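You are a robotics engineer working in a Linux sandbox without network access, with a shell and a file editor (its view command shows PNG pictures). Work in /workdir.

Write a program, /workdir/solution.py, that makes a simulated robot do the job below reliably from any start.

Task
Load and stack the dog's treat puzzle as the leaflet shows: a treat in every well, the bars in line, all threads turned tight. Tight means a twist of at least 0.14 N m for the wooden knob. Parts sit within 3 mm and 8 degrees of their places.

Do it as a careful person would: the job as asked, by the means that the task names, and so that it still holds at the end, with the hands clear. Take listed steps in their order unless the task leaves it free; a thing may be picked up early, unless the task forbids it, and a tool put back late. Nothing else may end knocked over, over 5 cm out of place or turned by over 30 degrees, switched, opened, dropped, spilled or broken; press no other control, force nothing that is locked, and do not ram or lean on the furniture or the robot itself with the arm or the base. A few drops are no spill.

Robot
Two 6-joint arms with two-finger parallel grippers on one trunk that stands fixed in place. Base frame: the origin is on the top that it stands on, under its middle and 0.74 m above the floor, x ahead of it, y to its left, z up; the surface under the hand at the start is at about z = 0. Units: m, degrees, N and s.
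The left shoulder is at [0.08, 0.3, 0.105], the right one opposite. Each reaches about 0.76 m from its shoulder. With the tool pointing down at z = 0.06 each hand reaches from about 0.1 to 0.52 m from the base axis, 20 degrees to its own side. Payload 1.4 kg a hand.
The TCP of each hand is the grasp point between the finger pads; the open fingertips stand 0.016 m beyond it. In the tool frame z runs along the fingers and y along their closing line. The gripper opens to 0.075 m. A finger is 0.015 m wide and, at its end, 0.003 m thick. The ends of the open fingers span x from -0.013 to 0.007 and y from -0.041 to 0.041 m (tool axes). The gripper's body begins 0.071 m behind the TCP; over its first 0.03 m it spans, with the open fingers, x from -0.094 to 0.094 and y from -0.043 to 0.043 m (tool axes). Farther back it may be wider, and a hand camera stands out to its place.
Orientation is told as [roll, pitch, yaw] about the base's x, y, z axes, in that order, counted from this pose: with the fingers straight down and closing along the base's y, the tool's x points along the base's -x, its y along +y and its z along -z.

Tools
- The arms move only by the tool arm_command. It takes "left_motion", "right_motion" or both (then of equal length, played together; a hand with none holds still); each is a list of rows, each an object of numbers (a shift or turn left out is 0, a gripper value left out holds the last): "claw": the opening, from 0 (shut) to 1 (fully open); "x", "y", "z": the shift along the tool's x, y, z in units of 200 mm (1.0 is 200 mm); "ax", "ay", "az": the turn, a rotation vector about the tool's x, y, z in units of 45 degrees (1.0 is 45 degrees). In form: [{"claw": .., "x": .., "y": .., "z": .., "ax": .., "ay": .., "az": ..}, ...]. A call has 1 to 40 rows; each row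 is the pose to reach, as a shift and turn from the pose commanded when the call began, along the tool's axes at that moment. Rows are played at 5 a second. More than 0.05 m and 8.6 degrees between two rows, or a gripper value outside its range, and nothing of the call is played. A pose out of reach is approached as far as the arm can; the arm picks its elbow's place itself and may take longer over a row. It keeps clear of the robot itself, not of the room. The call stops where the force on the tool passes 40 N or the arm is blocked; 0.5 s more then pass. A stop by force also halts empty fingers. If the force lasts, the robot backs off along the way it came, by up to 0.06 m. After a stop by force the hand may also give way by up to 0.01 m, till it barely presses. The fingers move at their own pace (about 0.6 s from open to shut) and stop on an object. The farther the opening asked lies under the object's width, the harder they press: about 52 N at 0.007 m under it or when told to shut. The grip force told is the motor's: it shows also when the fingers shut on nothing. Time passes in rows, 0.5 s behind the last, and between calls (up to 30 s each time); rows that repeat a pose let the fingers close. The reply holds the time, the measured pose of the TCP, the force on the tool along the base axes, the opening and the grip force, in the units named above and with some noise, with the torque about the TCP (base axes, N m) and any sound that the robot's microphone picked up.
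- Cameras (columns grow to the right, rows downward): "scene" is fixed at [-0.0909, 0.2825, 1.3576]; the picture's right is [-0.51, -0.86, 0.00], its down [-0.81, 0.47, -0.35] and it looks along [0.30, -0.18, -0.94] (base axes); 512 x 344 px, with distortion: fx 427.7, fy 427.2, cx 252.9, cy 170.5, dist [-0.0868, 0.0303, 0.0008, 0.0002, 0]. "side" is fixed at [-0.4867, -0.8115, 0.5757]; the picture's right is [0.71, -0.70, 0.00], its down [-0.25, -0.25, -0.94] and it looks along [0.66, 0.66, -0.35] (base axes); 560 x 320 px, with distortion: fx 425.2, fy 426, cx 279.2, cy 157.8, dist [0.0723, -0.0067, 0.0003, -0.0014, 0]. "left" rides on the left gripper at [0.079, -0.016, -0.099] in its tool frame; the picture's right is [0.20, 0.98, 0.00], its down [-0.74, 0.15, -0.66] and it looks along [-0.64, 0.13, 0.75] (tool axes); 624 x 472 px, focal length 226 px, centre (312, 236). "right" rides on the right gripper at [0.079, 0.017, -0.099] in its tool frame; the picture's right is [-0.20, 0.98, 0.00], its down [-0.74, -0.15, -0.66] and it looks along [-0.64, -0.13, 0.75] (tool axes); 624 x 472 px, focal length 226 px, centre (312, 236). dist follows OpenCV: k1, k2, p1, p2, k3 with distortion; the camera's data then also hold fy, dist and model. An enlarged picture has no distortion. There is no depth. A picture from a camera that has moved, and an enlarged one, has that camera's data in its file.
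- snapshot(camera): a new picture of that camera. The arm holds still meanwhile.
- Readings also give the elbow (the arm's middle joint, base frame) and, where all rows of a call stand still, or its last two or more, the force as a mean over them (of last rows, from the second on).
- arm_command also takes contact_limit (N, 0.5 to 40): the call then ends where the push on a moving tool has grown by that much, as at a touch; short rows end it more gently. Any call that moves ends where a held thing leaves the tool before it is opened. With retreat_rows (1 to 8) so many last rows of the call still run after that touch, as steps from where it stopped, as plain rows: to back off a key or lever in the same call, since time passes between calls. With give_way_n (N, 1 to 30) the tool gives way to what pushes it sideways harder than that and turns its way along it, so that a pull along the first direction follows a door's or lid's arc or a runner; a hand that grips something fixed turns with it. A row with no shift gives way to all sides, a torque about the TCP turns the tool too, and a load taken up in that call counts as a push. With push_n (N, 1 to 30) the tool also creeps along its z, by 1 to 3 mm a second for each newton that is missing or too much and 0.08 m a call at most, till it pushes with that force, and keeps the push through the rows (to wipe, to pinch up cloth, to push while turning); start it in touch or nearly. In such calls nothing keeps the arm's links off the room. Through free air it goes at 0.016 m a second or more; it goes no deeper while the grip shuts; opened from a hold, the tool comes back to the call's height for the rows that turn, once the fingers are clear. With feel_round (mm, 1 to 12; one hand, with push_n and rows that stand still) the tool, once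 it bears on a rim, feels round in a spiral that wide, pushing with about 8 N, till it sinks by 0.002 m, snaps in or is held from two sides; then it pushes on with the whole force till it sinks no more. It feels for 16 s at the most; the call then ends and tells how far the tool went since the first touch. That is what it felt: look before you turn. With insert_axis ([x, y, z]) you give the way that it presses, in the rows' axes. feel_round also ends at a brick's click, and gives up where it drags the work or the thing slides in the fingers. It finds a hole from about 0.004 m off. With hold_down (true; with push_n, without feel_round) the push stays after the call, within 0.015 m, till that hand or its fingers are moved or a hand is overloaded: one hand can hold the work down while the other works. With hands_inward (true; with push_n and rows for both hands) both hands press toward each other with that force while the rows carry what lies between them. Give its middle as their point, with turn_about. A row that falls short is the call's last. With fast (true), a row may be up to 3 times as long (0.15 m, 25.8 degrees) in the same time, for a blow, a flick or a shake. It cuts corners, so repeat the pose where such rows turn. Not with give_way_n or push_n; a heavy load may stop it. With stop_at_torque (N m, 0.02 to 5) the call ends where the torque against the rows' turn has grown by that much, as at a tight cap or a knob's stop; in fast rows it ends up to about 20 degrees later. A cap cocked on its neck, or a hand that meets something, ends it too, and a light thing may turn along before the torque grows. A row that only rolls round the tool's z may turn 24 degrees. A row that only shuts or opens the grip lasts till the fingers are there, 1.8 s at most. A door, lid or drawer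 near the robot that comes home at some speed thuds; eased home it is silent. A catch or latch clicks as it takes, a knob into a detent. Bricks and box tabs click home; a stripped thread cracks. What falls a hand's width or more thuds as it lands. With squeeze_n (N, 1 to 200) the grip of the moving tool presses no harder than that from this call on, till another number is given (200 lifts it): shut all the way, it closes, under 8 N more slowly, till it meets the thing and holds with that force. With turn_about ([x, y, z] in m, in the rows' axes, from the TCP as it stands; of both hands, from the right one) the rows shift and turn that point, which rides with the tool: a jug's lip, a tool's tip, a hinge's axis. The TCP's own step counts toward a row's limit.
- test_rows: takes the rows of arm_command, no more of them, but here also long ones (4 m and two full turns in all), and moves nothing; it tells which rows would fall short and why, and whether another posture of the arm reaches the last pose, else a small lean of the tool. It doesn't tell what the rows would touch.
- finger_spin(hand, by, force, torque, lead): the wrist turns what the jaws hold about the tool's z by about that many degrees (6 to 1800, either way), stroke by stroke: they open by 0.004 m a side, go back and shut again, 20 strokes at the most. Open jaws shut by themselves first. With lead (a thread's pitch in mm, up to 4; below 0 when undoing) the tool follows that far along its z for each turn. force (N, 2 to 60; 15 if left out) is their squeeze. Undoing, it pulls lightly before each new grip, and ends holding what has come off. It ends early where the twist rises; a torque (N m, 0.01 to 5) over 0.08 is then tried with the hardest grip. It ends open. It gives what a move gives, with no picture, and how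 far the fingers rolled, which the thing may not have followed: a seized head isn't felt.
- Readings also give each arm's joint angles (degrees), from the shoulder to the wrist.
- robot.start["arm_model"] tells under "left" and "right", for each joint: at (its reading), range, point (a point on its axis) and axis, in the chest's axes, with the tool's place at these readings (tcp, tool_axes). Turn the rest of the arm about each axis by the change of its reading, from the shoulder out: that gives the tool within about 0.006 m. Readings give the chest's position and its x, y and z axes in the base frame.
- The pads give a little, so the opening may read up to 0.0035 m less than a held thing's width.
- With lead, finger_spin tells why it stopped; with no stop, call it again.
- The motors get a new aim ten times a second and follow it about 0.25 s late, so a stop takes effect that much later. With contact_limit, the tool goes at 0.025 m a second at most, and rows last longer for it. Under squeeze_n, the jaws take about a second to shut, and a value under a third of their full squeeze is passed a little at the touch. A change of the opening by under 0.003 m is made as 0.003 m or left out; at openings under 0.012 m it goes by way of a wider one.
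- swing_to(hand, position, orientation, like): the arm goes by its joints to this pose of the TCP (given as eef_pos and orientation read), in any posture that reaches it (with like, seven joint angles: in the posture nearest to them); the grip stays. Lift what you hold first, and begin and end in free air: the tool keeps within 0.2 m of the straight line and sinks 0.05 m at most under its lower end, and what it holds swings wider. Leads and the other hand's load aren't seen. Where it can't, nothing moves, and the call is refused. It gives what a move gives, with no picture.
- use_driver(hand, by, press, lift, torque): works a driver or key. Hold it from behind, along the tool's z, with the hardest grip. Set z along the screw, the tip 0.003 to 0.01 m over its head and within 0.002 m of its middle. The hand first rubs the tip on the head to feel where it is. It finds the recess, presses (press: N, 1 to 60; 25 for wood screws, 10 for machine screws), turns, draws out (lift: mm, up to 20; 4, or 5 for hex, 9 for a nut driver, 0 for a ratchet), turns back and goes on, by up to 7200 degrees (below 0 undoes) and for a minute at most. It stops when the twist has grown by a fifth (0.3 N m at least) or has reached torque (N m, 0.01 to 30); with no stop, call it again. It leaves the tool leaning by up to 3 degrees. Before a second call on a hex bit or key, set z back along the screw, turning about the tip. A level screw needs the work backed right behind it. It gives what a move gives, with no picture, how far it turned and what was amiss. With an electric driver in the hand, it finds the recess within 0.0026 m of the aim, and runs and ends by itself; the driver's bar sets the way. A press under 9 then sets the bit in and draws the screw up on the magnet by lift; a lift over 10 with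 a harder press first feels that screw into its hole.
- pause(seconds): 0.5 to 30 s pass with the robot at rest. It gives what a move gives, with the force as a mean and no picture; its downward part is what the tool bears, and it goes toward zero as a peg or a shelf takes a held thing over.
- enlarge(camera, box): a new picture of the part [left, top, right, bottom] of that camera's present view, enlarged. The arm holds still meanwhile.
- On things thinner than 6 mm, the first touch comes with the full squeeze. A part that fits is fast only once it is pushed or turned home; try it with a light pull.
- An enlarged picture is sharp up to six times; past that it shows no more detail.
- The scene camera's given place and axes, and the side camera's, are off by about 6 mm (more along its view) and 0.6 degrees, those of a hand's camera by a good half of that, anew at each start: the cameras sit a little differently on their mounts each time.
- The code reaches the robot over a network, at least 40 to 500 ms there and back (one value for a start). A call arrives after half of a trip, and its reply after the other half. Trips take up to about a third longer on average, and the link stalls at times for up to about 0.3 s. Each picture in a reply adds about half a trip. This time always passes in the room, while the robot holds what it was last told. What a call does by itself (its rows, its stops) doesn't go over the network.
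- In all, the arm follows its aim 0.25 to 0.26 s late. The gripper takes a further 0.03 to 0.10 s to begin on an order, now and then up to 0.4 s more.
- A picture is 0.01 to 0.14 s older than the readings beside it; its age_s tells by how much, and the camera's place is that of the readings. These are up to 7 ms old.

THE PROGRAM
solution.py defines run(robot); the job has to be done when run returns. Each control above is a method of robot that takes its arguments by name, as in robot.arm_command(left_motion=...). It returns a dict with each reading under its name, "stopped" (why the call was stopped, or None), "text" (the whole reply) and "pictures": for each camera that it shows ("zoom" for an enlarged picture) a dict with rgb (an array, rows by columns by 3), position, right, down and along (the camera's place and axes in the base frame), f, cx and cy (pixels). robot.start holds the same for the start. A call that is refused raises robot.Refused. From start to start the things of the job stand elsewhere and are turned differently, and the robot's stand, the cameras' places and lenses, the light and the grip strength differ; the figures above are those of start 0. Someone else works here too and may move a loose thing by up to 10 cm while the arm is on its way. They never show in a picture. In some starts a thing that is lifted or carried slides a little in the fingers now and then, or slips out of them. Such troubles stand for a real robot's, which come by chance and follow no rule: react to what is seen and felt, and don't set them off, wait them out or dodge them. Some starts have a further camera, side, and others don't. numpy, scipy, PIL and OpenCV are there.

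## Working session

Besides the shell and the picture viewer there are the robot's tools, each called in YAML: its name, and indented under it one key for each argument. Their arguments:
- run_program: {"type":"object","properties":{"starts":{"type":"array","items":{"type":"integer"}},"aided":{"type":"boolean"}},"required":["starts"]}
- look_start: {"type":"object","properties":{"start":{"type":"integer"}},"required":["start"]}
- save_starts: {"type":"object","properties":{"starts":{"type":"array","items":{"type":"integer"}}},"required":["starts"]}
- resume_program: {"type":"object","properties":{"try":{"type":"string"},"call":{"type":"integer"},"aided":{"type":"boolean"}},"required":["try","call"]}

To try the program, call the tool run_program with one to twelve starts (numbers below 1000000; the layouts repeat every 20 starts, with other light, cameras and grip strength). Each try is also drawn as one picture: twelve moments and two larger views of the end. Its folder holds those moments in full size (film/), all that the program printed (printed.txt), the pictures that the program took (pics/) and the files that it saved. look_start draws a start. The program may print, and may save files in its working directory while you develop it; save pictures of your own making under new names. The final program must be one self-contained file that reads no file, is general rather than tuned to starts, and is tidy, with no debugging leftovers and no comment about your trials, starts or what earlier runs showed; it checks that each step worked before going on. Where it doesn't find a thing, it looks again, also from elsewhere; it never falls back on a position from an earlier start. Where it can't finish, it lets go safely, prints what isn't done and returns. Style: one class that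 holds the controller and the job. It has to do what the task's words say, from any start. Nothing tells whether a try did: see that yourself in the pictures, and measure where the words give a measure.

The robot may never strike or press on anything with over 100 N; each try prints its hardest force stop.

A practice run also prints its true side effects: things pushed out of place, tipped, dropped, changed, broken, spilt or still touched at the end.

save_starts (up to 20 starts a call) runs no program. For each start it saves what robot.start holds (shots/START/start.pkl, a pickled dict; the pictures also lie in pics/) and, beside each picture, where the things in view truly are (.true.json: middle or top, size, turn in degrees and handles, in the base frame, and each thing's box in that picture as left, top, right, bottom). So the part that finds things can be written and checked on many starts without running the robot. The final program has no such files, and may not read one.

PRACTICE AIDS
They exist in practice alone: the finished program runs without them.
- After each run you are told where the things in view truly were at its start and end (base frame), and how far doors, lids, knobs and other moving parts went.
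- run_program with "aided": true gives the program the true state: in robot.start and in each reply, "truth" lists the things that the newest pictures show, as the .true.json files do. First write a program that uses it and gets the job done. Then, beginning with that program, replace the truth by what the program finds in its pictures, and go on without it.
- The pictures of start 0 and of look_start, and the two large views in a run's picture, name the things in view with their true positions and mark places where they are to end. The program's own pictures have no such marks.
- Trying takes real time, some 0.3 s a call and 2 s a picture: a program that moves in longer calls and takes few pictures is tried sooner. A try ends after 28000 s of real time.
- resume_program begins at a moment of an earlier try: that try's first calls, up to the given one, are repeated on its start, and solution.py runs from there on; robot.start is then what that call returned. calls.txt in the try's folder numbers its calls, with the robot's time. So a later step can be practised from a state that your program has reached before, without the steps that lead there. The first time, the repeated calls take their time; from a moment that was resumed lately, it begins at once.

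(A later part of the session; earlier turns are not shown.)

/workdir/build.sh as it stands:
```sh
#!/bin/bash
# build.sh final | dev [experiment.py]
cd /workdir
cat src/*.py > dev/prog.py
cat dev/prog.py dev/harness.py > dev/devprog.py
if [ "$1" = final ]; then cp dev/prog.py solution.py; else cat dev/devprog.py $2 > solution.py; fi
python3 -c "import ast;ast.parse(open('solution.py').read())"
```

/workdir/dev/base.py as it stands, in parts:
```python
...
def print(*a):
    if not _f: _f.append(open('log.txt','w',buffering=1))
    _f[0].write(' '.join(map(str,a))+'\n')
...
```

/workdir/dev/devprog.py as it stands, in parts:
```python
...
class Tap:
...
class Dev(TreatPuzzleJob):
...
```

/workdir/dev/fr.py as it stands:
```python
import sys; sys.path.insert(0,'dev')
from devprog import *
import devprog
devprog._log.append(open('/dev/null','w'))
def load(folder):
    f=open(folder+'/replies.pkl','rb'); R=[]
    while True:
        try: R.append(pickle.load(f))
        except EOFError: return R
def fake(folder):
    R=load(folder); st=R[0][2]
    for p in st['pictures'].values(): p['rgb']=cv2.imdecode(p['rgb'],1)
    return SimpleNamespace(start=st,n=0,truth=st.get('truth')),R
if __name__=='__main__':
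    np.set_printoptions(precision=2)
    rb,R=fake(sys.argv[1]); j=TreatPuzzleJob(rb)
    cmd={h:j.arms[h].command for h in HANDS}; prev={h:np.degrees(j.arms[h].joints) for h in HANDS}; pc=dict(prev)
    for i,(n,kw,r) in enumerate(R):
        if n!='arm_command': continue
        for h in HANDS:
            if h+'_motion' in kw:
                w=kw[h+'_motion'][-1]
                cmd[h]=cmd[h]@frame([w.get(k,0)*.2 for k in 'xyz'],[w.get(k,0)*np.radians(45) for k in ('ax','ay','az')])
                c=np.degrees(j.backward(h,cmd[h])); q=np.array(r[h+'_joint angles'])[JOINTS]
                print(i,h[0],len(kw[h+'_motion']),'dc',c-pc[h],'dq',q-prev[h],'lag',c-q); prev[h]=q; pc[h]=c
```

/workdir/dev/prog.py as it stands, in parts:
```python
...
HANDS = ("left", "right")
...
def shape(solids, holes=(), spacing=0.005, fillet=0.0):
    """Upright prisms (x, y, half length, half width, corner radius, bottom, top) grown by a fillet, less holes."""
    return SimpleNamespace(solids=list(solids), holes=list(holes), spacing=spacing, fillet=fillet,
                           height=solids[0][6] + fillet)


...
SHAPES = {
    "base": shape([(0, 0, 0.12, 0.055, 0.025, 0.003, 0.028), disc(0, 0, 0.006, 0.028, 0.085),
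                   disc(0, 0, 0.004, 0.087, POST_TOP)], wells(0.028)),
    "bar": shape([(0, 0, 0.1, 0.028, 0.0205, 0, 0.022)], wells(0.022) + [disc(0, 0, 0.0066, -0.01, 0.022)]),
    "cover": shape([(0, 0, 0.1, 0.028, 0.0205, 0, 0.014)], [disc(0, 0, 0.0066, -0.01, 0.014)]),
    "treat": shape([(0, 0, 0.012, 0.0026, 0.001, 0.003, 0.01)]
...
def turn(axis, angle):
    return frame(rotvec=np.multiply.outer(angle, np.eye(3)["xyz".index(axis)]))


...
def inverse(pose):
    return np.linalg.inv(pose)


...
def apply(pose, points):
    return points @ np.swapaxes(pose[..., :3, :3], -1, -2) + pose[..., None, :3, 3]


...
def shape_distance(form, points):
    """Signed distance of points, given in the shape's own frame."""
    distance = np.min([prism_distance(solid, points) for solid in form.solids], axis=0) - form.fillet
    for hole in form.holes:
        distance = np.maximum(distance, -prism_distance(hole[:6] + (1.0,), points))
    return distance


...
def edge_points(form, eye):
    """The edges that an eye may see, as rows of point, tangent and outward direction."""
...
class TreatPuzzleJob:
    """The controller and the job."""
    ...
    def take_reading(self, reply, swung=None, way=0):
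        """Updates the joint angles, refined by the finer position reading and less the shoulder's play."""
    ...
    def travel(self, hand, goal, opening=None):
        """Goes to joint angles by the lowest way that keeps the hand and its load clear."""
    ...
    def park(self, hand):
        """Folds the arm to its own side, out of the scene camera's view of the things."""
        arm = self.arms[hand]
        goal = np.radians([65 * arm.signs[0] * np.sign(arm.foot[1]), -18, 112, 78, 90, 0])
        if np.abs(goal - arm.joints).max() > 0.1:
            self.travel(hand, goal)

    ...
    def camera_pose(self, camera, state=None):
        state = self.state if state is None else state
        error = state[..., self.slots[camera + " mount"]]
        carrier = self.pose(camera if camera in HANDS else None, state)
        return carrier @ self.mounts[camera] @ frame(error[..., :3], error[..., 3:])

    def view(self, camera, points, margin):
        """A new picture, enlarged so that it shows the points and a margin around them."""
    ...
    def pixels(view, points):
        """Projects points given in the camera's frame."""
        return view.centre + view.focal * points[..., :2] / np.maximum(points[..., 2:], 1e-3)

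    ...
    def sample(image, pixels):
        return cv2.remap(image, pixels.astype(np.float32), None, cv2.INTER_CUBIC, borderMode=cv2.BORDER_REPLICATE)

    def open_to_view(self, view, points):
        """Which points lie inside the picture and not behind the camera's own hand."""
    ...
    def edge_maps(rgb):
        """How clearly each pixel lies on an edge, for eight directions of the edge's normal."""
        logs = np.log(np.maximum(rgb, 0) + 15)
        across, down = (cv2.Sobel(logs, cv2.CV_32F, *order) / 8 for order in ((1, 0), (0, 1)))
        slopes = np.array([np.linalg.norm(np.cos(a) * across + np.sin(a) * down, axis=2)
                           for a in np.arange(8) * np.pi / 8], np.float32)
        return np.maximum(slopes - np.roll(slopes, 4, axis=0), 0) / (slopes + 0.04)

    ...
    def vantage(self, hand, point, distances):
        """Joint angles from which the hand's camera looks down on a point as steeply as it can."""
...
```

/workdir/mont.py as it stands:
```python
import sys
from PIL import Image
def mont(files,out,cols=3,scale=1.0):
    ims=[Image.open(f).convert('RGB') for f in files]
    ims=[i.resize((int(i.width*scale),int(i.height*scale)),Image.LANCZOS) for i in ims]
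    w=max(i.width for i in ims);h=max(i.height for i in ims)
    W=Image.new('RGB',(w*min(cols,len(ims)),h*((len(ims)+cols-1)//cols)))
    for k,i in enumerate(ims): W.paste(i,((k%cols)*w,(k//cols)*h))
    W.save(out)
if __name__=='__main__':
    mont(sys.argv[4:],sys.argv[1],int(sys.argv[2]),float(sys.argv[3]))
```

View /workdir/view/scenes0.png

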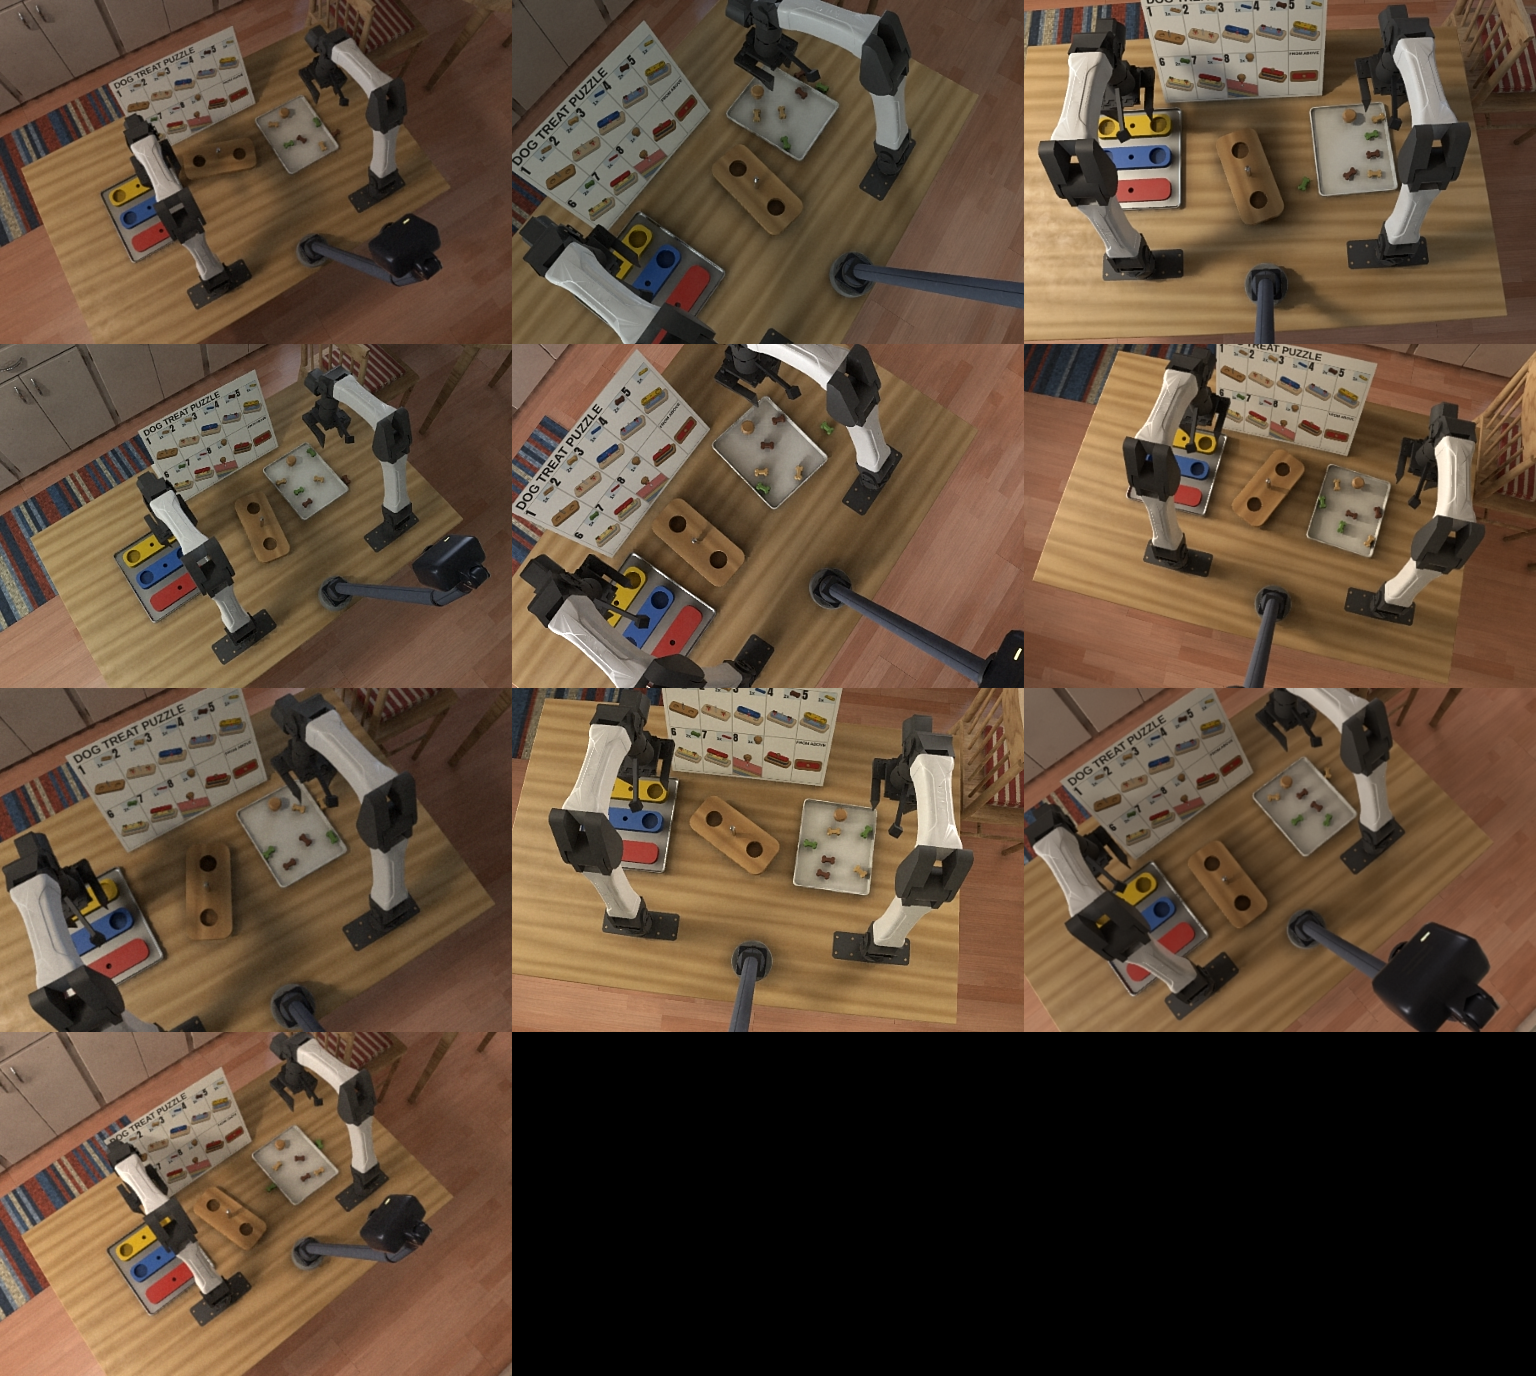

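```bash
cd /workdir && export OMP_NUM_THREADS=1 OPENBLAS_NUM_THREADS=1; python3 - <<'E'
import json
for L in range(20):
    T=json.load(open(f'shots/{L}/pics/000_scene.true.json'))['things']
    seen={}
    for c in ('scene','left','right','side'):
        try:
            for t in json.load(open(f'shots/{L}/pics/000_{c}.true.json'))['things']: seen[(t['name'],tuple(t['centre']))]=t
        except FileNotFoundError: pass
    T=list(seen.values())
    g=lambda n:[t for t in T if t['name']==n][0]
    print(L,'base',g('treat puzzle base')['centre'][:2],g('treat puzzle base')['yaw'],'leaf',g('leaflet')['centre'][:2],g('leaflet')['yaw'],'table:',[(t['name'][:5],t['centre'][:2]) for t in T if t['name'].endswith('dog treat') and t['foot_top_z'][0]<0.002])
E
cat > dev/r.py <<'E'
def run(robot):
    j = Dev(Tap(robot))
    for h in HANDS: j.park(h)
    j.view('scene', [[x, y, 0] for x in (0.12, 0.58) for y in (-0.48, 0.54)], 0.0)
    for x in (0.22, 0.42):
        for y in (-0.4, -0.2, 0.0, 0.2, 0.4): j.view('scene', [[x + a, y + b, 0] for a in (-.1, .1) for b in (-.1, .1)], 0.02)
    for h, p in (('right', [.3, -.35, 0]), ('right', [.33, -.15, 0]), ('left', [.33, .3, 0])):
        j.travel(h, j.vantage(h, np.array(p), (0.28, 0.26))); j.view(h, [p], 0.16)
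E
./build.sh dev dev/r.py
```

```text
0 base [0.418, 0.101] 71.0 leaf [0.642, 0.096] -90.0 table: [('brown', [0.303, -0.294])]
1 base [0.302, -0.051] -12.0 leaf [0.635, 0.04] -92.0 table: [('brown', [0.391, -0.397]), ('green', [0.318, -0.394])]
2 base [0.268, 0.031] 18.0 leaf [0.58, 0.04] -90.0 table: [('green', [0.242, -0.106])]
3 base [0.313, 0.054] 167.0 leaf [0.636, 0.026] -91.0 table: [('brown', [0.289, -0.293])]
4 base [0.335, 0.091] 174.0 leaf [0.587, 0.039] -92.0 table: [('green', [0.232, -0.344])]
5 base [0.324, 0.09] -24.0 leaf [0.58, 0.09] -90.0 table: []
6 base [0.336, 0.035] -28.0 leaf [0.63, -0.041] -90.0 table: [('beige', [0.397, -0.339])]
7 base [0.317, 0.083] 58.0 leaf [0.582, 0.068] -90.0 table: []
8 base [0.227, 0.084] -1.0 leaf [0.541, 0.034] -90.0 table: [('beige', [0.305, -0.343])]
9 base [0.249, 0.122] -165.0 leaf [0.531, 0.096] -91.0 table: [('green', [0.252, -0.055]), ('green', [0.275, -0.293])]
10 base [0.358, 0.088] -91.0 leaf [0.586, 0.101] -88.0 table: [('beige', [0.262, -0.061]), ('brown', [0.383, -0.297])]
11 base [0.351, 0.076] -20.0 leaf [0.636, 0.035] -91.0 table: [('green', [0.365, -0.343])]
12 base [0.299, -0.03] 29.0 leaf [0.639, -0.051] -91.0 table: [('green', [0.337, -0.441])]
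13 base [0.403, -0.006] -106.0 leaf [0.623, -0.086] -91.0 table: []
14 base [0.326, -0.008] 68.0 leaf [0.63, -0.01] -90.0 table: []
15 base [0.28, 0.112] 36.0 leaf [0.584, 0.091] -90.0 table: [('green', [0.279, -0.293])]
16 base [0.27, 0.055] 21.0 leaf [0.533, 0.043] -90.0 table: [('brown', [0.271, -0.107]), ('green', [0.335, -0.347])]
17 base [0.28, -0.028] 167.0 leaf [0.584, 0.093] -88.0 table: [('brown', [0.242, -0.392])]
18 base [0.314, 0.055] 174.0 leaf [0.629, 0.062] -90.0 table: []
19 base [0.318, -0.024] 7.0 leaf [0.63, -0.01] -90.0 table: [('beige', [0.374, -0.395]), ('green', [0.289, -0.156])]
```

run_program:
  starts: [0,6,10,19,12,28,1,9]
  aided: true

```text
start 0: the program ran to its end; ended at 21 s after 19 calls; force stops 0; side effects: none; picture: runs/018_start0/film.png
truly, at the start (base frame, m): treat puzzle base middle [0.418, 0.101, 0.049], turned 71.0 degrees; beige dog treat middle [0.438, -0.123, 0.011], turned 59.0 degrees; beige dog treat middle [0.284, -0.226, 0.011], turned 173.0 degrees; blue treat bar middle [0.38, 0.38, 0.015], turned -90.0 degrees; brown dog treat middle [0.342, -0.178, 0.011], turned -154.0 degrees; brown dog treat middle [0.303, -0.294, 0.007], turned 94.0 degrees; yellow treat bar middle [0.465, 0.38, 0.015], turned -90.0 degrees; green dog treat middle [0.348, -0.129, 0.011], turned -95.0 degrees; green dog treat middle [0.37, -0.26, 0.011], turned 173.0 degrees; red cover bar middle [0.295, 0.38, 0.011], turned -90.0 degrees; wooden knob middle [0.452, -0.175, 0.02], turned 90.0 degrees; puzzle parts tray middle [0.38, 0.38, 0.007], turned -90.0 degrees; dog treat tray middle [0.37, -0.175, 0.007], turned -90.0 degrees; leaflet middle [0.642, 0.096, 0.133], turned -90.0 degrees
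truly, at the end (base frame, m): treat puzzle base middle [0.418, 0.101, 0.049], turned 71.0 degrees; beige dog treat middle [0.438, -0.123, 0.011], turned 59.0 degrees; beige dog treat middle [0.284, -0.226, 0.011], turned 173.0 degrees; blue treat bar middle [0.38, 0.38, 0.015], turned -90.0 degrees; brown dog treat middle [0.342, -0.178, 0.011], turned -154.0 degrees; brown dog treat middle [0.303, -0.294, 0.007], turned 94.0 degrees; yellow treat bar middle [0.465, 0.38, 0.015], turned -90.0 degrees; green dog treat middle [0.348, -0.129, 0.011], turned -95.0 degrees; green dog treat middle [0.37, -0.26, 0.011], turned 173.0 degrees; red cover bar middle [0.295, 0.38, 0.011], turned -90.0 degrees; wooden knob middle [0.452, -0.175, 0.02], turned 90.0 degrees; dog treat tray middle [0.37, -0.175, 0.007], turned -90.0 degrees; puzzle parts tray middle [0.38, 0.38, 0.007], turned -90.0 degrees; leaflet middle [0.642, 0.096, 0.133], turned -90.0 degrees

start 6: the program ran to its end; ended at 19 s after 19 calls; force stops 0; side effects: none; picture: runs/018_start6/film.png
truly, at the start (base frame, m): treat puzzle base middle [0.336, 0.035, 0.049], turned -28.0 degrees; beige dog treat middle [0.415, -0.277, 0.011], turned 44.0 degrees; beige dog treat middle [0.397, -0.339, 0.007], turned -8.0 degrees; blue treat bar middle [0.38, 0.33, 0.015], turned -90.0 degrees; brown dog treat middle [0.296, -0.175, 0.011], turned -86.0 degrees; brown dog treat middle [0.331, -0.245, 0.011], turned -164.0 degrees; yellow treat bar middle [0.465, 0.33, 0.015], turned -90.0 degrees; green dog treat middle [0.35, -0.146, 0.011], turned 108.0 degrees; green dog treat middle [0.303, -0.309, 0.011], turned -178.0 degrees; red cover bar middle [0.295, 0.33, 0.011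], turned -90.0 degrees; wooden knob middle [0.452, -0.225, 0.02], turned 90.0 degrees; puzzle parts tray middle [0.38, 0.33, 0.007], turned -90.0 degrees; dog treat tray middle [0.37, -0.225, 0.007], turned -90.0 degrees; leaflet middle [0.63, -0.041, 0.133], turned -90.0 degrees
truly, at the end (base frame, m): treat puzzle base middle [0.336, 0.035, 0.049], turned -28.0 degrees; beige dog treat middle [0.415, -0.277, 0.011], turned 44.0 degrees; beige dog treat middle [0.397, -0.339, 0.007], turned -8.0 degrees; blue treat bar middle [0.38, 0.33, 0.015], turned -90.0 degrees; brown dog treat middle [0.296, -0.175, 0.011], turned -86.0 degrees; brown dog treat middle [0.331, -0.245, 0.011], turned -164.0 degrees; yellow treat bar middle [0.465, 0.33, 0.015], turned -90.0 degrees; green dog treat middle [0.35, -0.146, 0.011], turned 108.0 degrees; green dog treat middle [0.303, -0.309, 0.011], turned -178.0 degrees; red cover bar middle [0.295, 0.33, 0.011], turned -90.0 degrees; wooden knob middle [0.452, -0.225, 0.02], turned 90.0 degrees; dog treat tray middle [0.37, -0.225, 0.007], turned -90.0 degrees; puzzle parts tray middle [0.38, 0.33, 0.007], turned -90.0 degrees; leaflet middle [0.63, -0.041, 0.133], turned -90.0 degrees

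start 10: the program ran to its end; ended at 22 s after 19 calls; force stops 0; side effects: none; picture: runs/018_start10/film.png
truly, at the start (base frame, m): treat puzzle base middle [0.358, 0.088, 0.049], turned -91.0 degrees; beige dog treat middle [0.262, -0.061, 0.007], turned 18.0 degrees; beige dog treat middle [0.234, -0.186, 0.011], turned 163.0 degrees; blue treat bar middle [0.33, 0.38, 0.015], turned -90.0 degrees; brown dog treat middle [0.251, -0.144, 0.011], turned 12.0 degrees; brown dog treat middle [0.383, -0.297, 0.007], turned 98.0 degrees; yellow treat bar middle [0.415, 0.38, 0.015], turned -90.0 degrees; green dog treat middle [0.306, -0.197, 0.011], turned 179.0 degrees; green dog treat middle [0.344, -0.126, 0.011], turned 30.0 degrees; red cover bar middle [0.245, 0.38, 0.011], turned -90.0 degrees; wooden knob middle [0.402, -0.175, 0.02], turned 90.0 degrees; puzzle parts tray middle [0.33, 0.38, 0.007], turned -90.0 degrees; dog treat tray middle [0.32, -0.175, 0.007], turned -90.0 degrees; leaflet middle [0.586, 0.101, 0.133], turned -88.0 degrees
truly, at the end (base frame, m): treat puzzle base middle [0.358, 0.088, 0.049], turned -91.0 degrees; beige dog treat middle [0.262, -0.061, 0.007], turned 18.0 degrees; beige dog treat middle [0.234, -0.186, 0.011], turned 163.0 degrees; blue treat bar middle [0.33, 0.38, 0.015], turned -90.0 degrees; brown dog treat middle [0.251, -0.144, 0.011], turned 12.0 degrees; brown dog treat middle [0.383, -0.297, 0.007], turned 98.0 degrees; yellow treat bar middle [0.415, 0.38, 0.015], turned -90.0 degrees; green dog treat middle [0.306, -0.197, 0.011], turned 179.0 degrees; green dog treat middle [0.344, -0.126, 0.011], turned 30.0 degrees; red cover bar middle [0.245, 0.38, 0.011],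 turned -90.0 degrees; wooden knob middle [0.402, -0.175, 0.02], turned 90.0 degrees; dog treat tray middle [0.32, -0.175, 0.007], turned -90.0 degrees; puzzle parts tray middle [0.33, 0.38, 0.007], turned -90.0 degrees; leaflet middle [0.586, 0.101, 0.133], turned -88.0 degrees

start 19: the program ran to its end; ended at 21 s after 19 calls; force stops 0; side effects: none; picture: runs/018_start19/film.png
truly, at the start (base frame, m): treat puzzle base middle [0.318, -0.024, 0.049], turned 7.0 degrees; beige dog treat middle [0.374, -0.395, 0.007], turned -77.0 degrees; beige dog treat middle [0.275, -0.298, 0.011], turned 3.0 degrees; blue treat bar middle [0.38, 0.28, 0.015], turned -90.0 degrees; brown dog treat middle [0.333, -0.235, 0.011], turned -119.0 degrees; brown dog treat middle [0.35, -0.289, 0.011], turned -82.0 degrees; yellow treat bar middle [0.465, 0.28, 0.015], turned -90.0 degrees; green dog treat middle [0.442, -0.2, 0.011], turned 69.0 degrees; green dog treat middle [0.289, -0.156, 0.007], turned -18.0 degrees; red cover bar middle [0.295, 0.28, 0.011], turned -90.0 degrees; wooden knob middle [0.452, -0.275, 0.02], turned 90.0 degrees; puzzle parts tray middle [0.38, 0.28, 0.007], turned -90.0 degrees; dog treat tray middle [0.37, -0.275, 0.007], turned -90.0 degrees; leaflet middle [0.63, -0.01, 0.133], turned -90.0 degrees; cooling tray middle [0.595, -0.43, -0.188], turned -90.0 degrees
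truly, at the end (base frame, m): treat puzzle base middle [0.318, -0.024, 0.049], turned 7.0 degrees; beige dog treat middle [0.374, -0.395, 0.007], turned -77.0 degrees; beige dog treat middle [0.275, -0.298, 0.011], turned 3.0 degrees; blue treat bar middle [0.38, 0.28, 0.015], turned -90.0 degrees; brown dog treat middle [0.333, -0.235, 0.011], turned -119.0 degrees; brown dog treat middle [0.35, -0.289, 0.011], turned -82.0 degrees; yellow treat bar middle [0.465, 0.28, 0.015], turned -90.0 degrees; green dog treat middle [0.442, -0.2, 0.011], turned 69.0 degrees; green dog treat middle [0.289, -0.156, 0.007], turned -18.0 degrees; red cover bar middle [0.295, 0.28, 0.011], turned -90.0 degrees; wooden knob middle [0.452, -0.275, 0.02], turned 90.0 degrees; puzzle parts tray middle [0.38, 0.28, 0.007], turned -90.0 degrees; dog treat tray middle [0.37, -0.275, 0.007], turned -90.0 degrees; leaflet middle [0.63, -0.01, 0.133], turned -90.0 degrees

start 12: the program ran to its end; ended at 20 s after 19 calls; force stops 0; side effects: none; picture: runs/018_start12/film.png
truly, at the start (base frame, m): treat puzzle base middle [0.299, -0.03, 0.049], turned 29.0 degrees; beige dog treat middle [0.406, -0.252, 0.011], turned -71.0 degrees; beige dog treat middle [0.305, -0.373, 0.011], turned -4.0 degrees; blue treat bar middle [0.38, 0.23, 0.015], turned -90.0 degrees; brown dog treat middle [0.318, -0.321, 0.011], turned 31.0 degrees; brown dog treat middle [0.297, -0.264, 0.011], turned -168.0 degrees; yellow treat bar middle [0.465, 0.23, 0.015], turned -90.0 degrees; green dog treat middle [0.337, -0.441, 0.007], turned 33.0 degrees; green dog treat middle [0.391, -0.38, 0.011], turned -178.0 degrees; red cover bar middle [0.295, 0.23, 0.011], turned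 -90.0 degrees; wooden knob middle [0.464, -0.3, 0.02], turned 96.0 degrees; dog treat tray middle [0.382, -0.309, 0.007], turned -84.0 degrees; puzzle parts tray middle [0.38, 0.23, 0.007], turned -90.0 degrees; perch tray middle [0.3, 0.37, -0.188], turned -90.0 degrees; leaflet middle [0.639, -0.051, 0.133], turned -91.0 degrees; ice pop stand middle [0.595, 0.38, -0.171], turned -90.0 degrees
truly, at the end (base frame, m): treat puzzle base middle [0.299, -0.03, 0.049], turned 29.0 degrees; beige dog treat middle [0.406, -0.252, 0.011], turned -71.0 degrees; beige dog treat middle [0.305, -0.373, 0.011], turned -4.0 degrees; blue treat bar middle [0.38, 0.23, 0.015], turned -90.0 degrees; brown dog treat middle [0.318, -0.321, 0.011], turned 31.0 degrees; brown dog treat middle [0.297, -0.264, 0.011], turned -168.0 degrees; yellow treat bar middle [0.465, 0.23, 0.015], turned -90.0 degrees; green dog treat middle [0.337, -0.441, 0.007], turned 33.0 degrees; green dog treat middle [0.391, -0.38, 0.011], turned -178.0 degrees; red cover bar middle [0.295, 0.23, 0.011], turned -90.0 degrees; wooden knob middle [0.464, -0.3, 0.02], turned 96.0 degrees; puzzle parts tray middle [0.38, 0.23, 0.007], turned -90.0 degrees; dog treat tray middle [0.382, -0.309, 0.007], turned -84.0 degrees; perch tray middle [0.3, 0.37, -0.188], turned -90.0 degrees; leaflet middle [0.639, -0.051, 0.133], turned -91.0 degrees

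start 28: the program ran to its end; ended at 19 s after 19 calls; force stops 0; side effects: none; picture: runs/018_start28/film.png
truly, at the start (base frame, m): treat puzzle base middle [0.227, 0.084, 0.049], turned -1.0 degrees; beige dog treat middle [0.343, -0.171, 0.011], turned -122.0 degrees; beige dog treat middle [0.305, -0.343, 0.007], turned 146.0 degrees; blue treat bar middle [0.28, 0.33, 0.015], turned -90.0 degrees; brown dog treat middle [0.3, -0.241, 0.011], turned 88.0 degrees; brown dog treat middle [0.245, -0.248, 0.011], turned 16.0 degrees; yellow treat bar middle [0.365, 0.33, 0.015], turned -90.0 degrees; green dog treat middle [0.248, -0.179, 0.011], turned -95.0 degrees; green dog treat middle [0.194, -0.245, 0.011], turned -60.0 degrees; red cover bar middle [0.195, 0.33, 0.011], turned -90.0 degrees; wooden knob middle [0.352, -0.225, 0.02], turned 90.0 degrees; puzzle parts tray middle [0.28, 0.33, 0.007], turned -90.0 degrees; dog treat tray middle [0.27, -0.225, 0.007], turned -90.0 degrees; leaflet middle [0.541, 0.034, 0.133], turned -90.0 degrees; cooling tray middle [0.495, -0.38, -0.188], turned -90.0 degrees; lemon bar middle [0.495, -0.425, -0.179], turned -92.0 degrees
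truly, at the end (base frame, m): treat puzzle base middle [0.227, 0.084, 0.049], turned -1.0 degrees; beige dog treat middle [0.343, -0.171, 0.011], turned -122.0 degrees; beige dog treat middle [0.305, -0.343, 0.007], turned 146.0 degrees; blue treat bar middle [0.28, 0.33, 0.015], turned -90.0 degrees; brown dog treat middle [0.3, -0.241, 0.011], turned 88.0 degrees; brown dog treat middle [0.245, -0.248, 0.011], turned 16.0 degrees; yellow treat bar middle [0.365, 0.33, 0.015], turned -90.0 degrees; green dog treat middle [0.248, -0.179, 0.011], turned -95.0 degrees; green dog treat middle [0.194, -0.245, 0.011], turned -60.0 degrees; red cover bar middle [0.195, 0.33, 0.011], turned -90.0 degrees; wooden knob middle [0.352, -0.225, 0.02], turned 90.0 degrees; puzzle parts tray middle [0.28, 0.33, 0.007], turned -90.0 degrees; dog treat tray middle [0.27, -0.225, 0.007], turned -90.0 degrees; leaflet middle [0.541, 0.034, 0.133], turned -90.0 degrees; cooling tray middle [0.495, -0.38, -0.188], turned -90.0 degrees

start 1: the program ran to its end; ended at 20 s after 19 calls; force stops 0; side effects: none; picture: runs/018_start1/film.png
truly, at the start (base frame, m): treat puzzle base middle [0.302, -0.051, 0.049], turned -12.0 degrees; beige dog treat middle [0.418, -0.221, 0.011], turned -57.0 degrees; beige dog treat middle [0.367, -0.266, 0.011], turned 132.0 degrees; blue treat bar middle [0.38, 0.28, 0.015], turned -90.0 degrees; brown dog treat middle [0.391, -0.397, 0.007], turned 67.0 degrees; brown dog treat middle [0.356, -0.345, 0.011], turned 169.0 degrees; yellow treat bar middle [0.465, 0.28, 0.015], turned -90.0 degrees; green dog treat middle [0.311, -0.197, 0.011], turned 142.0 degrees; green dog treat middle [0.318, -0.394, 0.007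], turned 3.0 degrees; red cover bar middle [0.295, 0.28, 0.011], turned -90.0 degrees; wooden knob middle [0.452, -0.275, 0.02], turned 90.0 degrees; puzzle parts tray middle [0.38, 0.28, 0.007], turned -90.0 degrees; dog treat tray middle [0.37, -0.275, 0.007], turned -90.0 degrees; leaflet middle [0.635, 0.04, 0.133], turned -92.0 degrees
truly, at the end (base frame, m): treat puzzle base middle [0.302, -0.051, 0.049], turned -12.0 degrees; beige dog treat middle [0.418, -0.221, 0.011], turned -57.0 degrees; beige dog treat middle [0.367, -0.266, 0.011], turned 132.0 degrees; blue treat bar middle [0.38, 0.28, 0.015], turned -90.0 degrees; brown dog treat middle [0.391, -0.397, 0.007], turned 67.0 degrees; brown dog treat middle [0.356, -0.345, 0.011], turned 169.0 degrees; yellow treat bar middle [0.465, 0.28, 0.015], turned -90.0 degrees; green dog treat middle [0.311, -0.197, 0.011], turned 142.0 degrees; green dog treat middle [0.318, -0.394, 0.007], turned 3.0 degrees; red cover bar middle [0.295, 0.28, 0.011], turned -90.0 degrees; wooden knob middle [0.452, -0.275, 0.02], turned 90.0 degrees; puzzle parts tray middle [0.38, 0.28, 0.007], turned -90.0 degrees; dog treat tray middle [0.37, -0.275, 0.007], turned -90.0 degrees; leaflet middle [0.635, 0.04, 0.133], turned -92.0 degrees

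start 9: the program ran to its end; ended at 24 s after 19 calls; force stops 0; side effects: none; picture: runs/018_start9/film.png
truly, at the start (base frame, m): treat puzzle base middle [0.249, 0.122, 0.049], turned -165.0 degrees; beige dog treat middle [0.3, -0.121, 0.011], turned -77.0 degrees; beige dog treat middle [0.196, -0.221, 0.011], turned -95.0 degrees; blue treat bar middle [0.28, 0.38, 0.015], turned -90.0 degrees; brown dog treat middle [0.208, -0.17, 0.011], turned 85.0 degrees; brown dog treat middle [0.275, -0.2, 0.011], turned -128.0 degrees; yellow treat bar middle [0.365, 0.38, 0.015], turned -90.0 degrees; green dog treat middle [0.252, -0.055, 0.007], turned 89.0 degrees; green dog treat middle [0.275, -0.293, 0.007], turned 161.0 degrees; red cover bar middle [0.195, 0.38, 0.011], turned -90.0 degrees; wooden knob middle [0.352, -0.175, 0.02], turned 90.0 degrees; puzzle parts tray middle [0.28, 0.38, 0.007], turned -90.0 degrees; dog treat tray middle [0.27, -0.175, 0.007], turned -90.0 degrees; leaflet middle [0.531, 0.096, 0.133], turned -91.0 degrees
truly, at the end (base frame, m): treat puzzle base middle [0.249, 0.122, 0.049], turned -165.0 degrees; beige dog treat middle [0.3, -0.121, 0.011], turned -77.0 degrees; beige dog treat middle [0.196, -0.221, 0.011], turned -95.0 degrees; blue treat bar middle [0.28, 0.38, 0.015], turned -90.0 degrees; brown dog treat middle [0.208, -0.17, 0.011], turned 85.0 degrees; brown dog treat middle [0.275, -0.2, 0.011], turned -128.0 degrees; yellow treat bar middle [0.365, 0.38, 0.015], turned -90.0 degrees; green dog treat middle [0.252, -0.055, 0.007], turned 89.0 degrees; green dog treat middle [0.275, -0.293, 0.007], turned 161.0 degrees; red cover bar middle [0.195, 0.38, 0.011], turned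 -90.0 degrees; wooden knob middle [0.352, -0.175, 0.02], turned 90.0 degrees; dog treat tray middle [0.27, -0.175, 0.007], turned -90.0 degrees; puzzle parts tray middle [0.28, 0.38, 0.007], turned -90.0 degrees; leaflet middle [0.531, 0.096, 0.133], turned -91.0 degrees
```

```bash
cd /workdir && ls runs/018_start0/pics | grep png | tr '\n' ' '; python3 mont.py view/m.png 3 0.9 runs/018_start{0,6,10,19,12,1}/pics/004_zoom.png runs/018_start{6,19}/pics/010_zoom.png runs/018_start10/pics/007_zoom.png
```

```text
000_left.png 000_right.png 000_scene.png 000_side.png 004_zoom.png 005_zoom.png 006_zoom.png 007_zoom.png 008_zoom.png 009_zoom.png 010_zoom.png 011_zoom.png 012_zoom.png 013_zoom.png 014_zoom.png 017_zoom.png 019_zoom.png 022_zoom.png 
```

View /workdir/view/m.png

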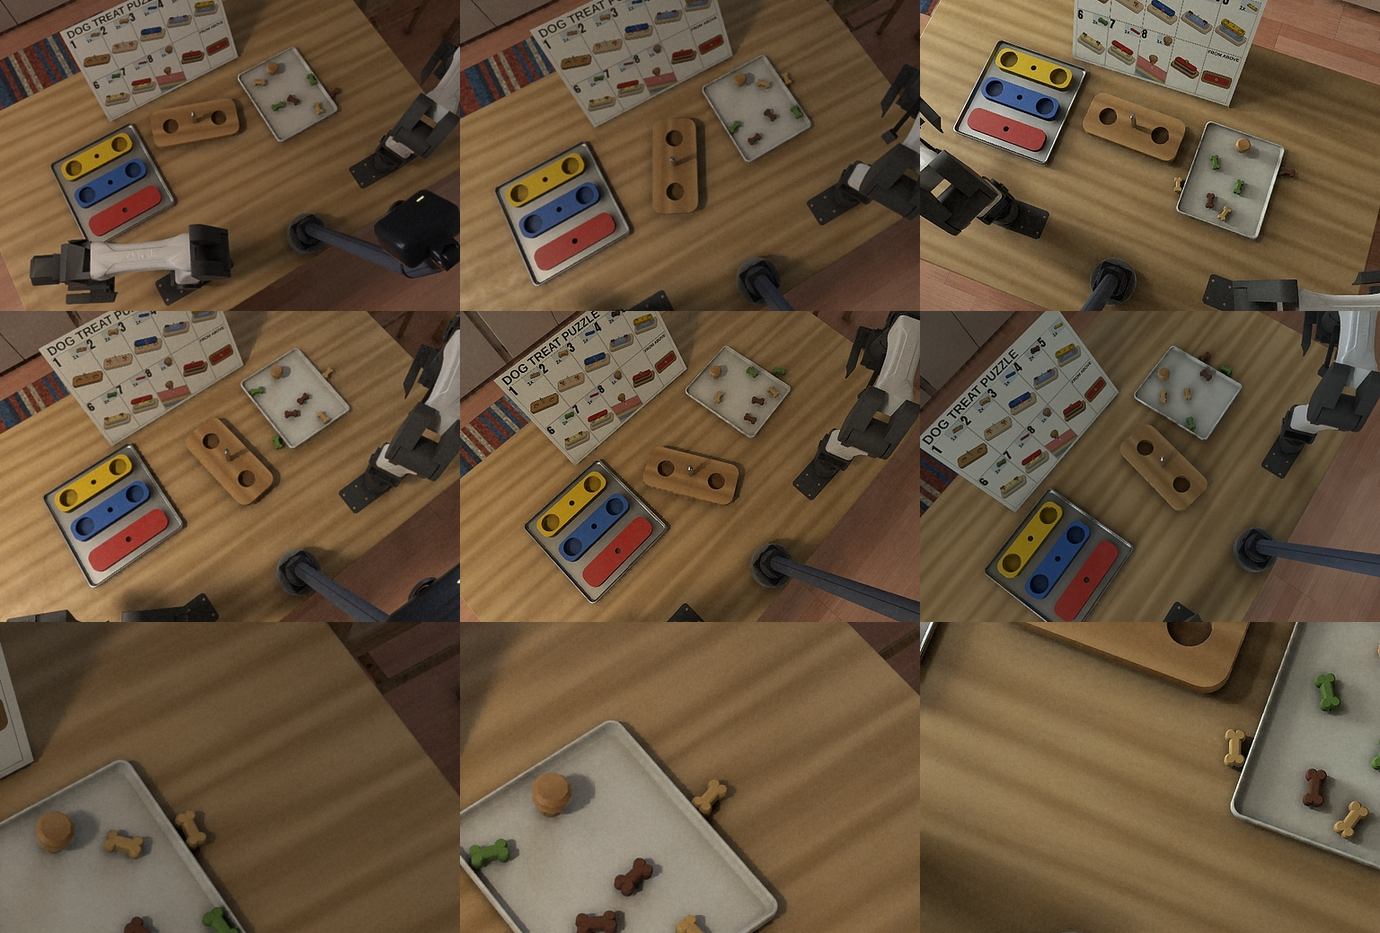

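```bash
cd /workdir && export OMP_NUM_THREADS=1 OPENBLAS_NUM_THREADS=1; cat > dev/d1.py <<'E'
import sys; sys.path.insert(0,'dev')
from fr import *
import glob
WORKSPACE = np.array([[0.08, -0.56], [0.6, 0.6]])
def mkview(j, kw, r):
    p=r['pictures']['zoom']; rgb=cv2.GaussianBlur(cv2.imdecode(p['rgb'],1).astype(np.float32),(0,0),.8)
    return SimpleNamespace(camera=kw['camera'], rgb=rgb, focal=p['f'], size=np.array(rgb.shape[1::-1]), centre=np.array([p['cx'],p['cy']])-.5)
def plan_view(self, view, height, cell):
    xs, ys = (np.arange(*span, cell) for span in WORKSPACE.T)
    grid = np.stack(np.broadcast_arrays(xs, ys[:, None], height), axis=-1)
    seen = self.open_to_view(view, grid.reshape(-1, 3)).reshape(grid.shape[:2])
    part = np.ix_(seen.any(axis=1), seen.any(axis=0))
    return grid[part], self.sample(view.rgb, self.pixels(view, apply(inverse(self.camera_pose(view.camera)), grid[part]))), seen[part]
def scores(self, view, kind):
    form = SHAPES[kind]
    cell, step = (0.001, 10) if form.fillet else (0.002, 2)
    height = np.mean(form.solids[0][5:]) if form.fillet else form.height
    grid, rgb, seen = plan_view(self, view, height + 0.002, cell)
    pad = int(np.hypot(*form.solids[0][2:4]) / cell) + 20
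    maps = np.pad([cv2.GaussianBlur(layer, (0, 0), 0.8) * seen for layer in self.edge_maps(rgb)], ((0, 0), (pad, pad), (pad, pad)))
    eye = self.camera_pose(view.camera)[:3, 3] - grid[seen].mean(axis=0)
    yaws = np.radians(np.arange(0, 1 if kind == 'knob' else 180, step)); out = []
    for pose in turn('z', yaws):
        edges = edge_points(form, eye @ pose[:3, :3])
        edges = edges[(abs(edges[:, 0, 2] - height) < 0.001 + 3 * form.fillet) & (shape_distance(form, edges[:, 0]) > -2e-4)]
        edges = edges[::1 + len(edges) // 150] @ pose[:3, :3].T
        spots = np.rint((edges[:, 0, :2] - np.outer(edges[:, 0, 2] - height, eye[:2] / eye[2])) / cell).astype(int) + pad
        bins = np.rint(np.arctan2(edges[:, 1, 1], edges[:, 1, 0]) * 8 / np.pi + 4).astype(int) % 8
        out.append(sum(maps[b, r:r + len(grid), c:c + grid.shape[1]] for b, (c, r) in zip(bins, spots)) / len(bins))
    return grid, rgb, np.max(out, axis=0), yaws[np.argmax(out, axis=0)]
def views(folder):
    rb,R=fake(folder); j=TreatPuzzleJob(rb)
    for n,kw,r in R[1:]:
        if n=='arm_command': j.take_reading(r)
        if n=='enlarge': yield j, mkview(j,kw,r), r['truth']
if __name__=='__main__':
  for folder in sorted(glob.glob('runs/018*')):
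    j,v,T=next(views(folder)); s=folder[9:]
    for kind in ('base','bar','cover','treat tray','parts tray'):
        SHAPES[kind].fillet=0
        t=time.time(); grid,rgb,sc,yaw=scores(j,v,kind); s+=' | %s'%kind
        for k in range(3 if kind in('bar','cover') else 2):
            i=np.unravel_index(sc.argmax(),sc.shape); p=grid[i]
            near=min(T,key=lambda t:np.linalg.norm(t['centre'][:2]-p[:2])); d=np.linalg.norm(near['centre'][:2]-p[:2])
            s+=' %.2f:%s%d'%(sc[i],near['name'][:3],d*1e3); sc[np.linalg.norm(grid-p,axis=-1)<.03]=0
    print(s,'%.1fs'%(time.time()-t))
E
python3 dev/d1.py
```

```text
start0 | base 0.63:tre20 0.60:blu18 | bar 0.74:yel23 0.73:blu20 0.45:red15 | cover 0.75:yel25 0.74:blu24 0.73:red19 | treat tray 0.63:blu16 0.62:dog14 | parts tray 0.71:blu18 0.49:red29 0.7s
start1 | base 0.62:blu10 0.58:tre13 | bar 0.75:yel15 0.72:blu12 0.42:tre16 | cover 0.77:yel17 0.71:blu14 0.68:red12 | treat tray 0.58:yel35 0.55:dog9 | parts tray 0.58:blu15 0.50:bei18 0.6s
start10 | base 0.67:tre8 0.61:blu8 | bar 0.76:yel8 0.74:blu7 0.46:red10 | cover 0.76:yel9 0.76:red7 0.75:blu8 | treat tray 0.68:dog8 0.67:blu32 | parts tray 0.70:blu11 0.50:red15 0.6s
start12 | base 0.63:blu15 0.63:tre17 | bar 0.75:yel16 0.72:blu16 0.46:red14 | cover 0.77:yel20 0.74:blu20 0.74:red16 | treat tray 0.64:blu35 0.60:dog21 | parts tray 0.71:blu14 0.47:red23 0.7s
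start19 | base 0.64:tre10 0.60:blu8 | bar 0.73:yel11 0.71:blu10 0.46:red7 | cover 0.76:yel15 0.76:blu14 0.75:red9 | treat tray 0.67:blu26 0.62:dog6 | parts tray 0.74:blu9 0.49:red26 0.7s
start28 | base 0.67:tre6 0.60:blu4 | bar 0.74:yel6 0.73:blu7 0.44:tre8 | cover 0.75:yel9 0.75:blu8 0.54:blu32 | treat tray 0.62:dog9 0.52:blu40 | parts tray 0.54:blu9 0.45:yel27 0.6s
start6 | base 0.61:blu13 0.60:tre10 | bar 0.73:yel11 0.72:blu10 0.46:red13 | cover 0.77:red11 0.76:blu8 0.75:yel8 | treat tray 0.67:red37 0.62:dog12 | parts tray 0.74:blu12 0.49:red4 0.6s
start9 | base 0.61:tre9 0.56:yel12 | bar 0.73:yel9 0.55:blu8 0.43:tre7 | cover 0.75:yel7 0.59:blu7 0.51:yel24 | treat tray 0.60:dog10 0.47:blu26 | parts tray 0.50:blu7 0.45:dog31 0.6s
```

```bash
cd /workdir && export OMP_NUM_THREADS=1 OPENBLAS_NUM_THREADS=1; cat > dev/d2.py <<'E'
from d1 import *
from collections import defaultdict
col=defaultdict(list); S=defaultdict(list)
for folder in sorted(glob.glob('runs/018*')):
    best=defaultdict(float)
    for k,(j,v,T) in enumerate(views(folder)):
        cam='scene' if v.camera=='scene' else 'hand'
        for kind in (('treat','knob') if k else ('base','cover','treat tray')):
            grid,rgb,sc,yaw=scores(j,v,kind); med=cv2.medianBlur(np.clip(rgb,0,255).astype(np.uint8),7 if k else 21).astype(float)+1
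            for _ in range(9 if k else 3):
                i=np.unravel_index(sc.argmax(),sc.shape); p=grid[i]
                words={'treat':'dog treat','knob':'knob','base':'base','cover':' bar','treat tray':'treat tray'}[kind]
                c=[t for t in T if t['name'].endswith(words)]
                near=min(c,key=lambda t:np.linalg.norm(t['centre'][:2]-p[:2])) if c else None
                if near and np.linalg.norm(near['centre'][:2]-p[:2])<(.022 if k else .03):
                    key=(cam,near['name'],near['foot_top_z'][0],tuple(near['centre']))
                    if sc[i]>best[key]: best[key]=sc[i]; col[key+(folder,)]=np.r_[np.log(med[i][0]/med[i][1]),np.log(med[i][1]/med[i][2]),med[i].max()/100]
                elif k:
                    near=min(T,key=lambda t:np.linalg.norm(t['centre'][:2]-p[:2])); S[cam,'FALSE '+kind,near['name'][:9] if 1 else ''].append(sc[i])
                sc[np.linalg.norm(grid-p,axis=-1)<.028]=0
    for k,v in best.items(): S[k[:3]].append(v)
np.set_printoptions(precision=2)
for k in sorted(S,key=str): v=np.sort(S[k]); print(k,len(v),v[-3:] if 'FALSE' in k[1] else v[:4])
for cam in ('scene','hand'):
  for n in sorted({k[1] for k in col}):
    v=np.array([c for k,c in col.items() if k[1]==n and k[0]==cam])
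    if len(v): print(cam,n,len(v),v.min(0),np.median(v,0),v.max(0))
E
cd /workdir && PYTHONPATH=dev python3 dev/d2.py
```

```text
Traceback (most recent call last):
  File "/workdir/dev/d2.py", line 1, in <module>
    from d1 import *
  File "/workdir/dev/d1.py", line 2, in <module>
    from fr import *
  File "/workdir/dev/fr.py", line 2, in <module>
    from devprog import *
  File "/workdir/dev/devprog.py", line 10, in <module>
    import cv2
ModuleNotFoundError: No module named 'cv2'
```

```bash
cd /workdir && export OMP_NUM_THREADS=1 OPENBLAS_NUM_THREADS=1; time python3 dev/d2.py
```

```text
Traceback (most recent call last):
  File "/workdir/dev/d2.py", line 9, in <module>
    grid,rgb,sc,yaw=scores(j,v,kind); med=cv2.medianBlur(np.clip(rgb,0,255).astype(np.uint8),7 if k else 21).astype(float)+1
                    ~~~~~~^^^^^^^^^^
  File "/workdir/dev/d1.py", line 29, in scores
    out.append(sum(maps[b, r:r + len(grid), c:c + grid.shape[1]] for b, (c, r) in zip(bins, spots)) / len(bins))
               ~~~~~~~~~~~~~~~~~~~~~~~~~~~~~~~~~~~~~~~~~~~~~~~~~~~~~~~~~~~~~~~~~~~~~~~~~~~~~~~~~~~~~^~~~~~~~~~~
ZeroDivisionError: division by zero

real	0m1.844s
user	0m1.645s
sys	0m0.178s
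```

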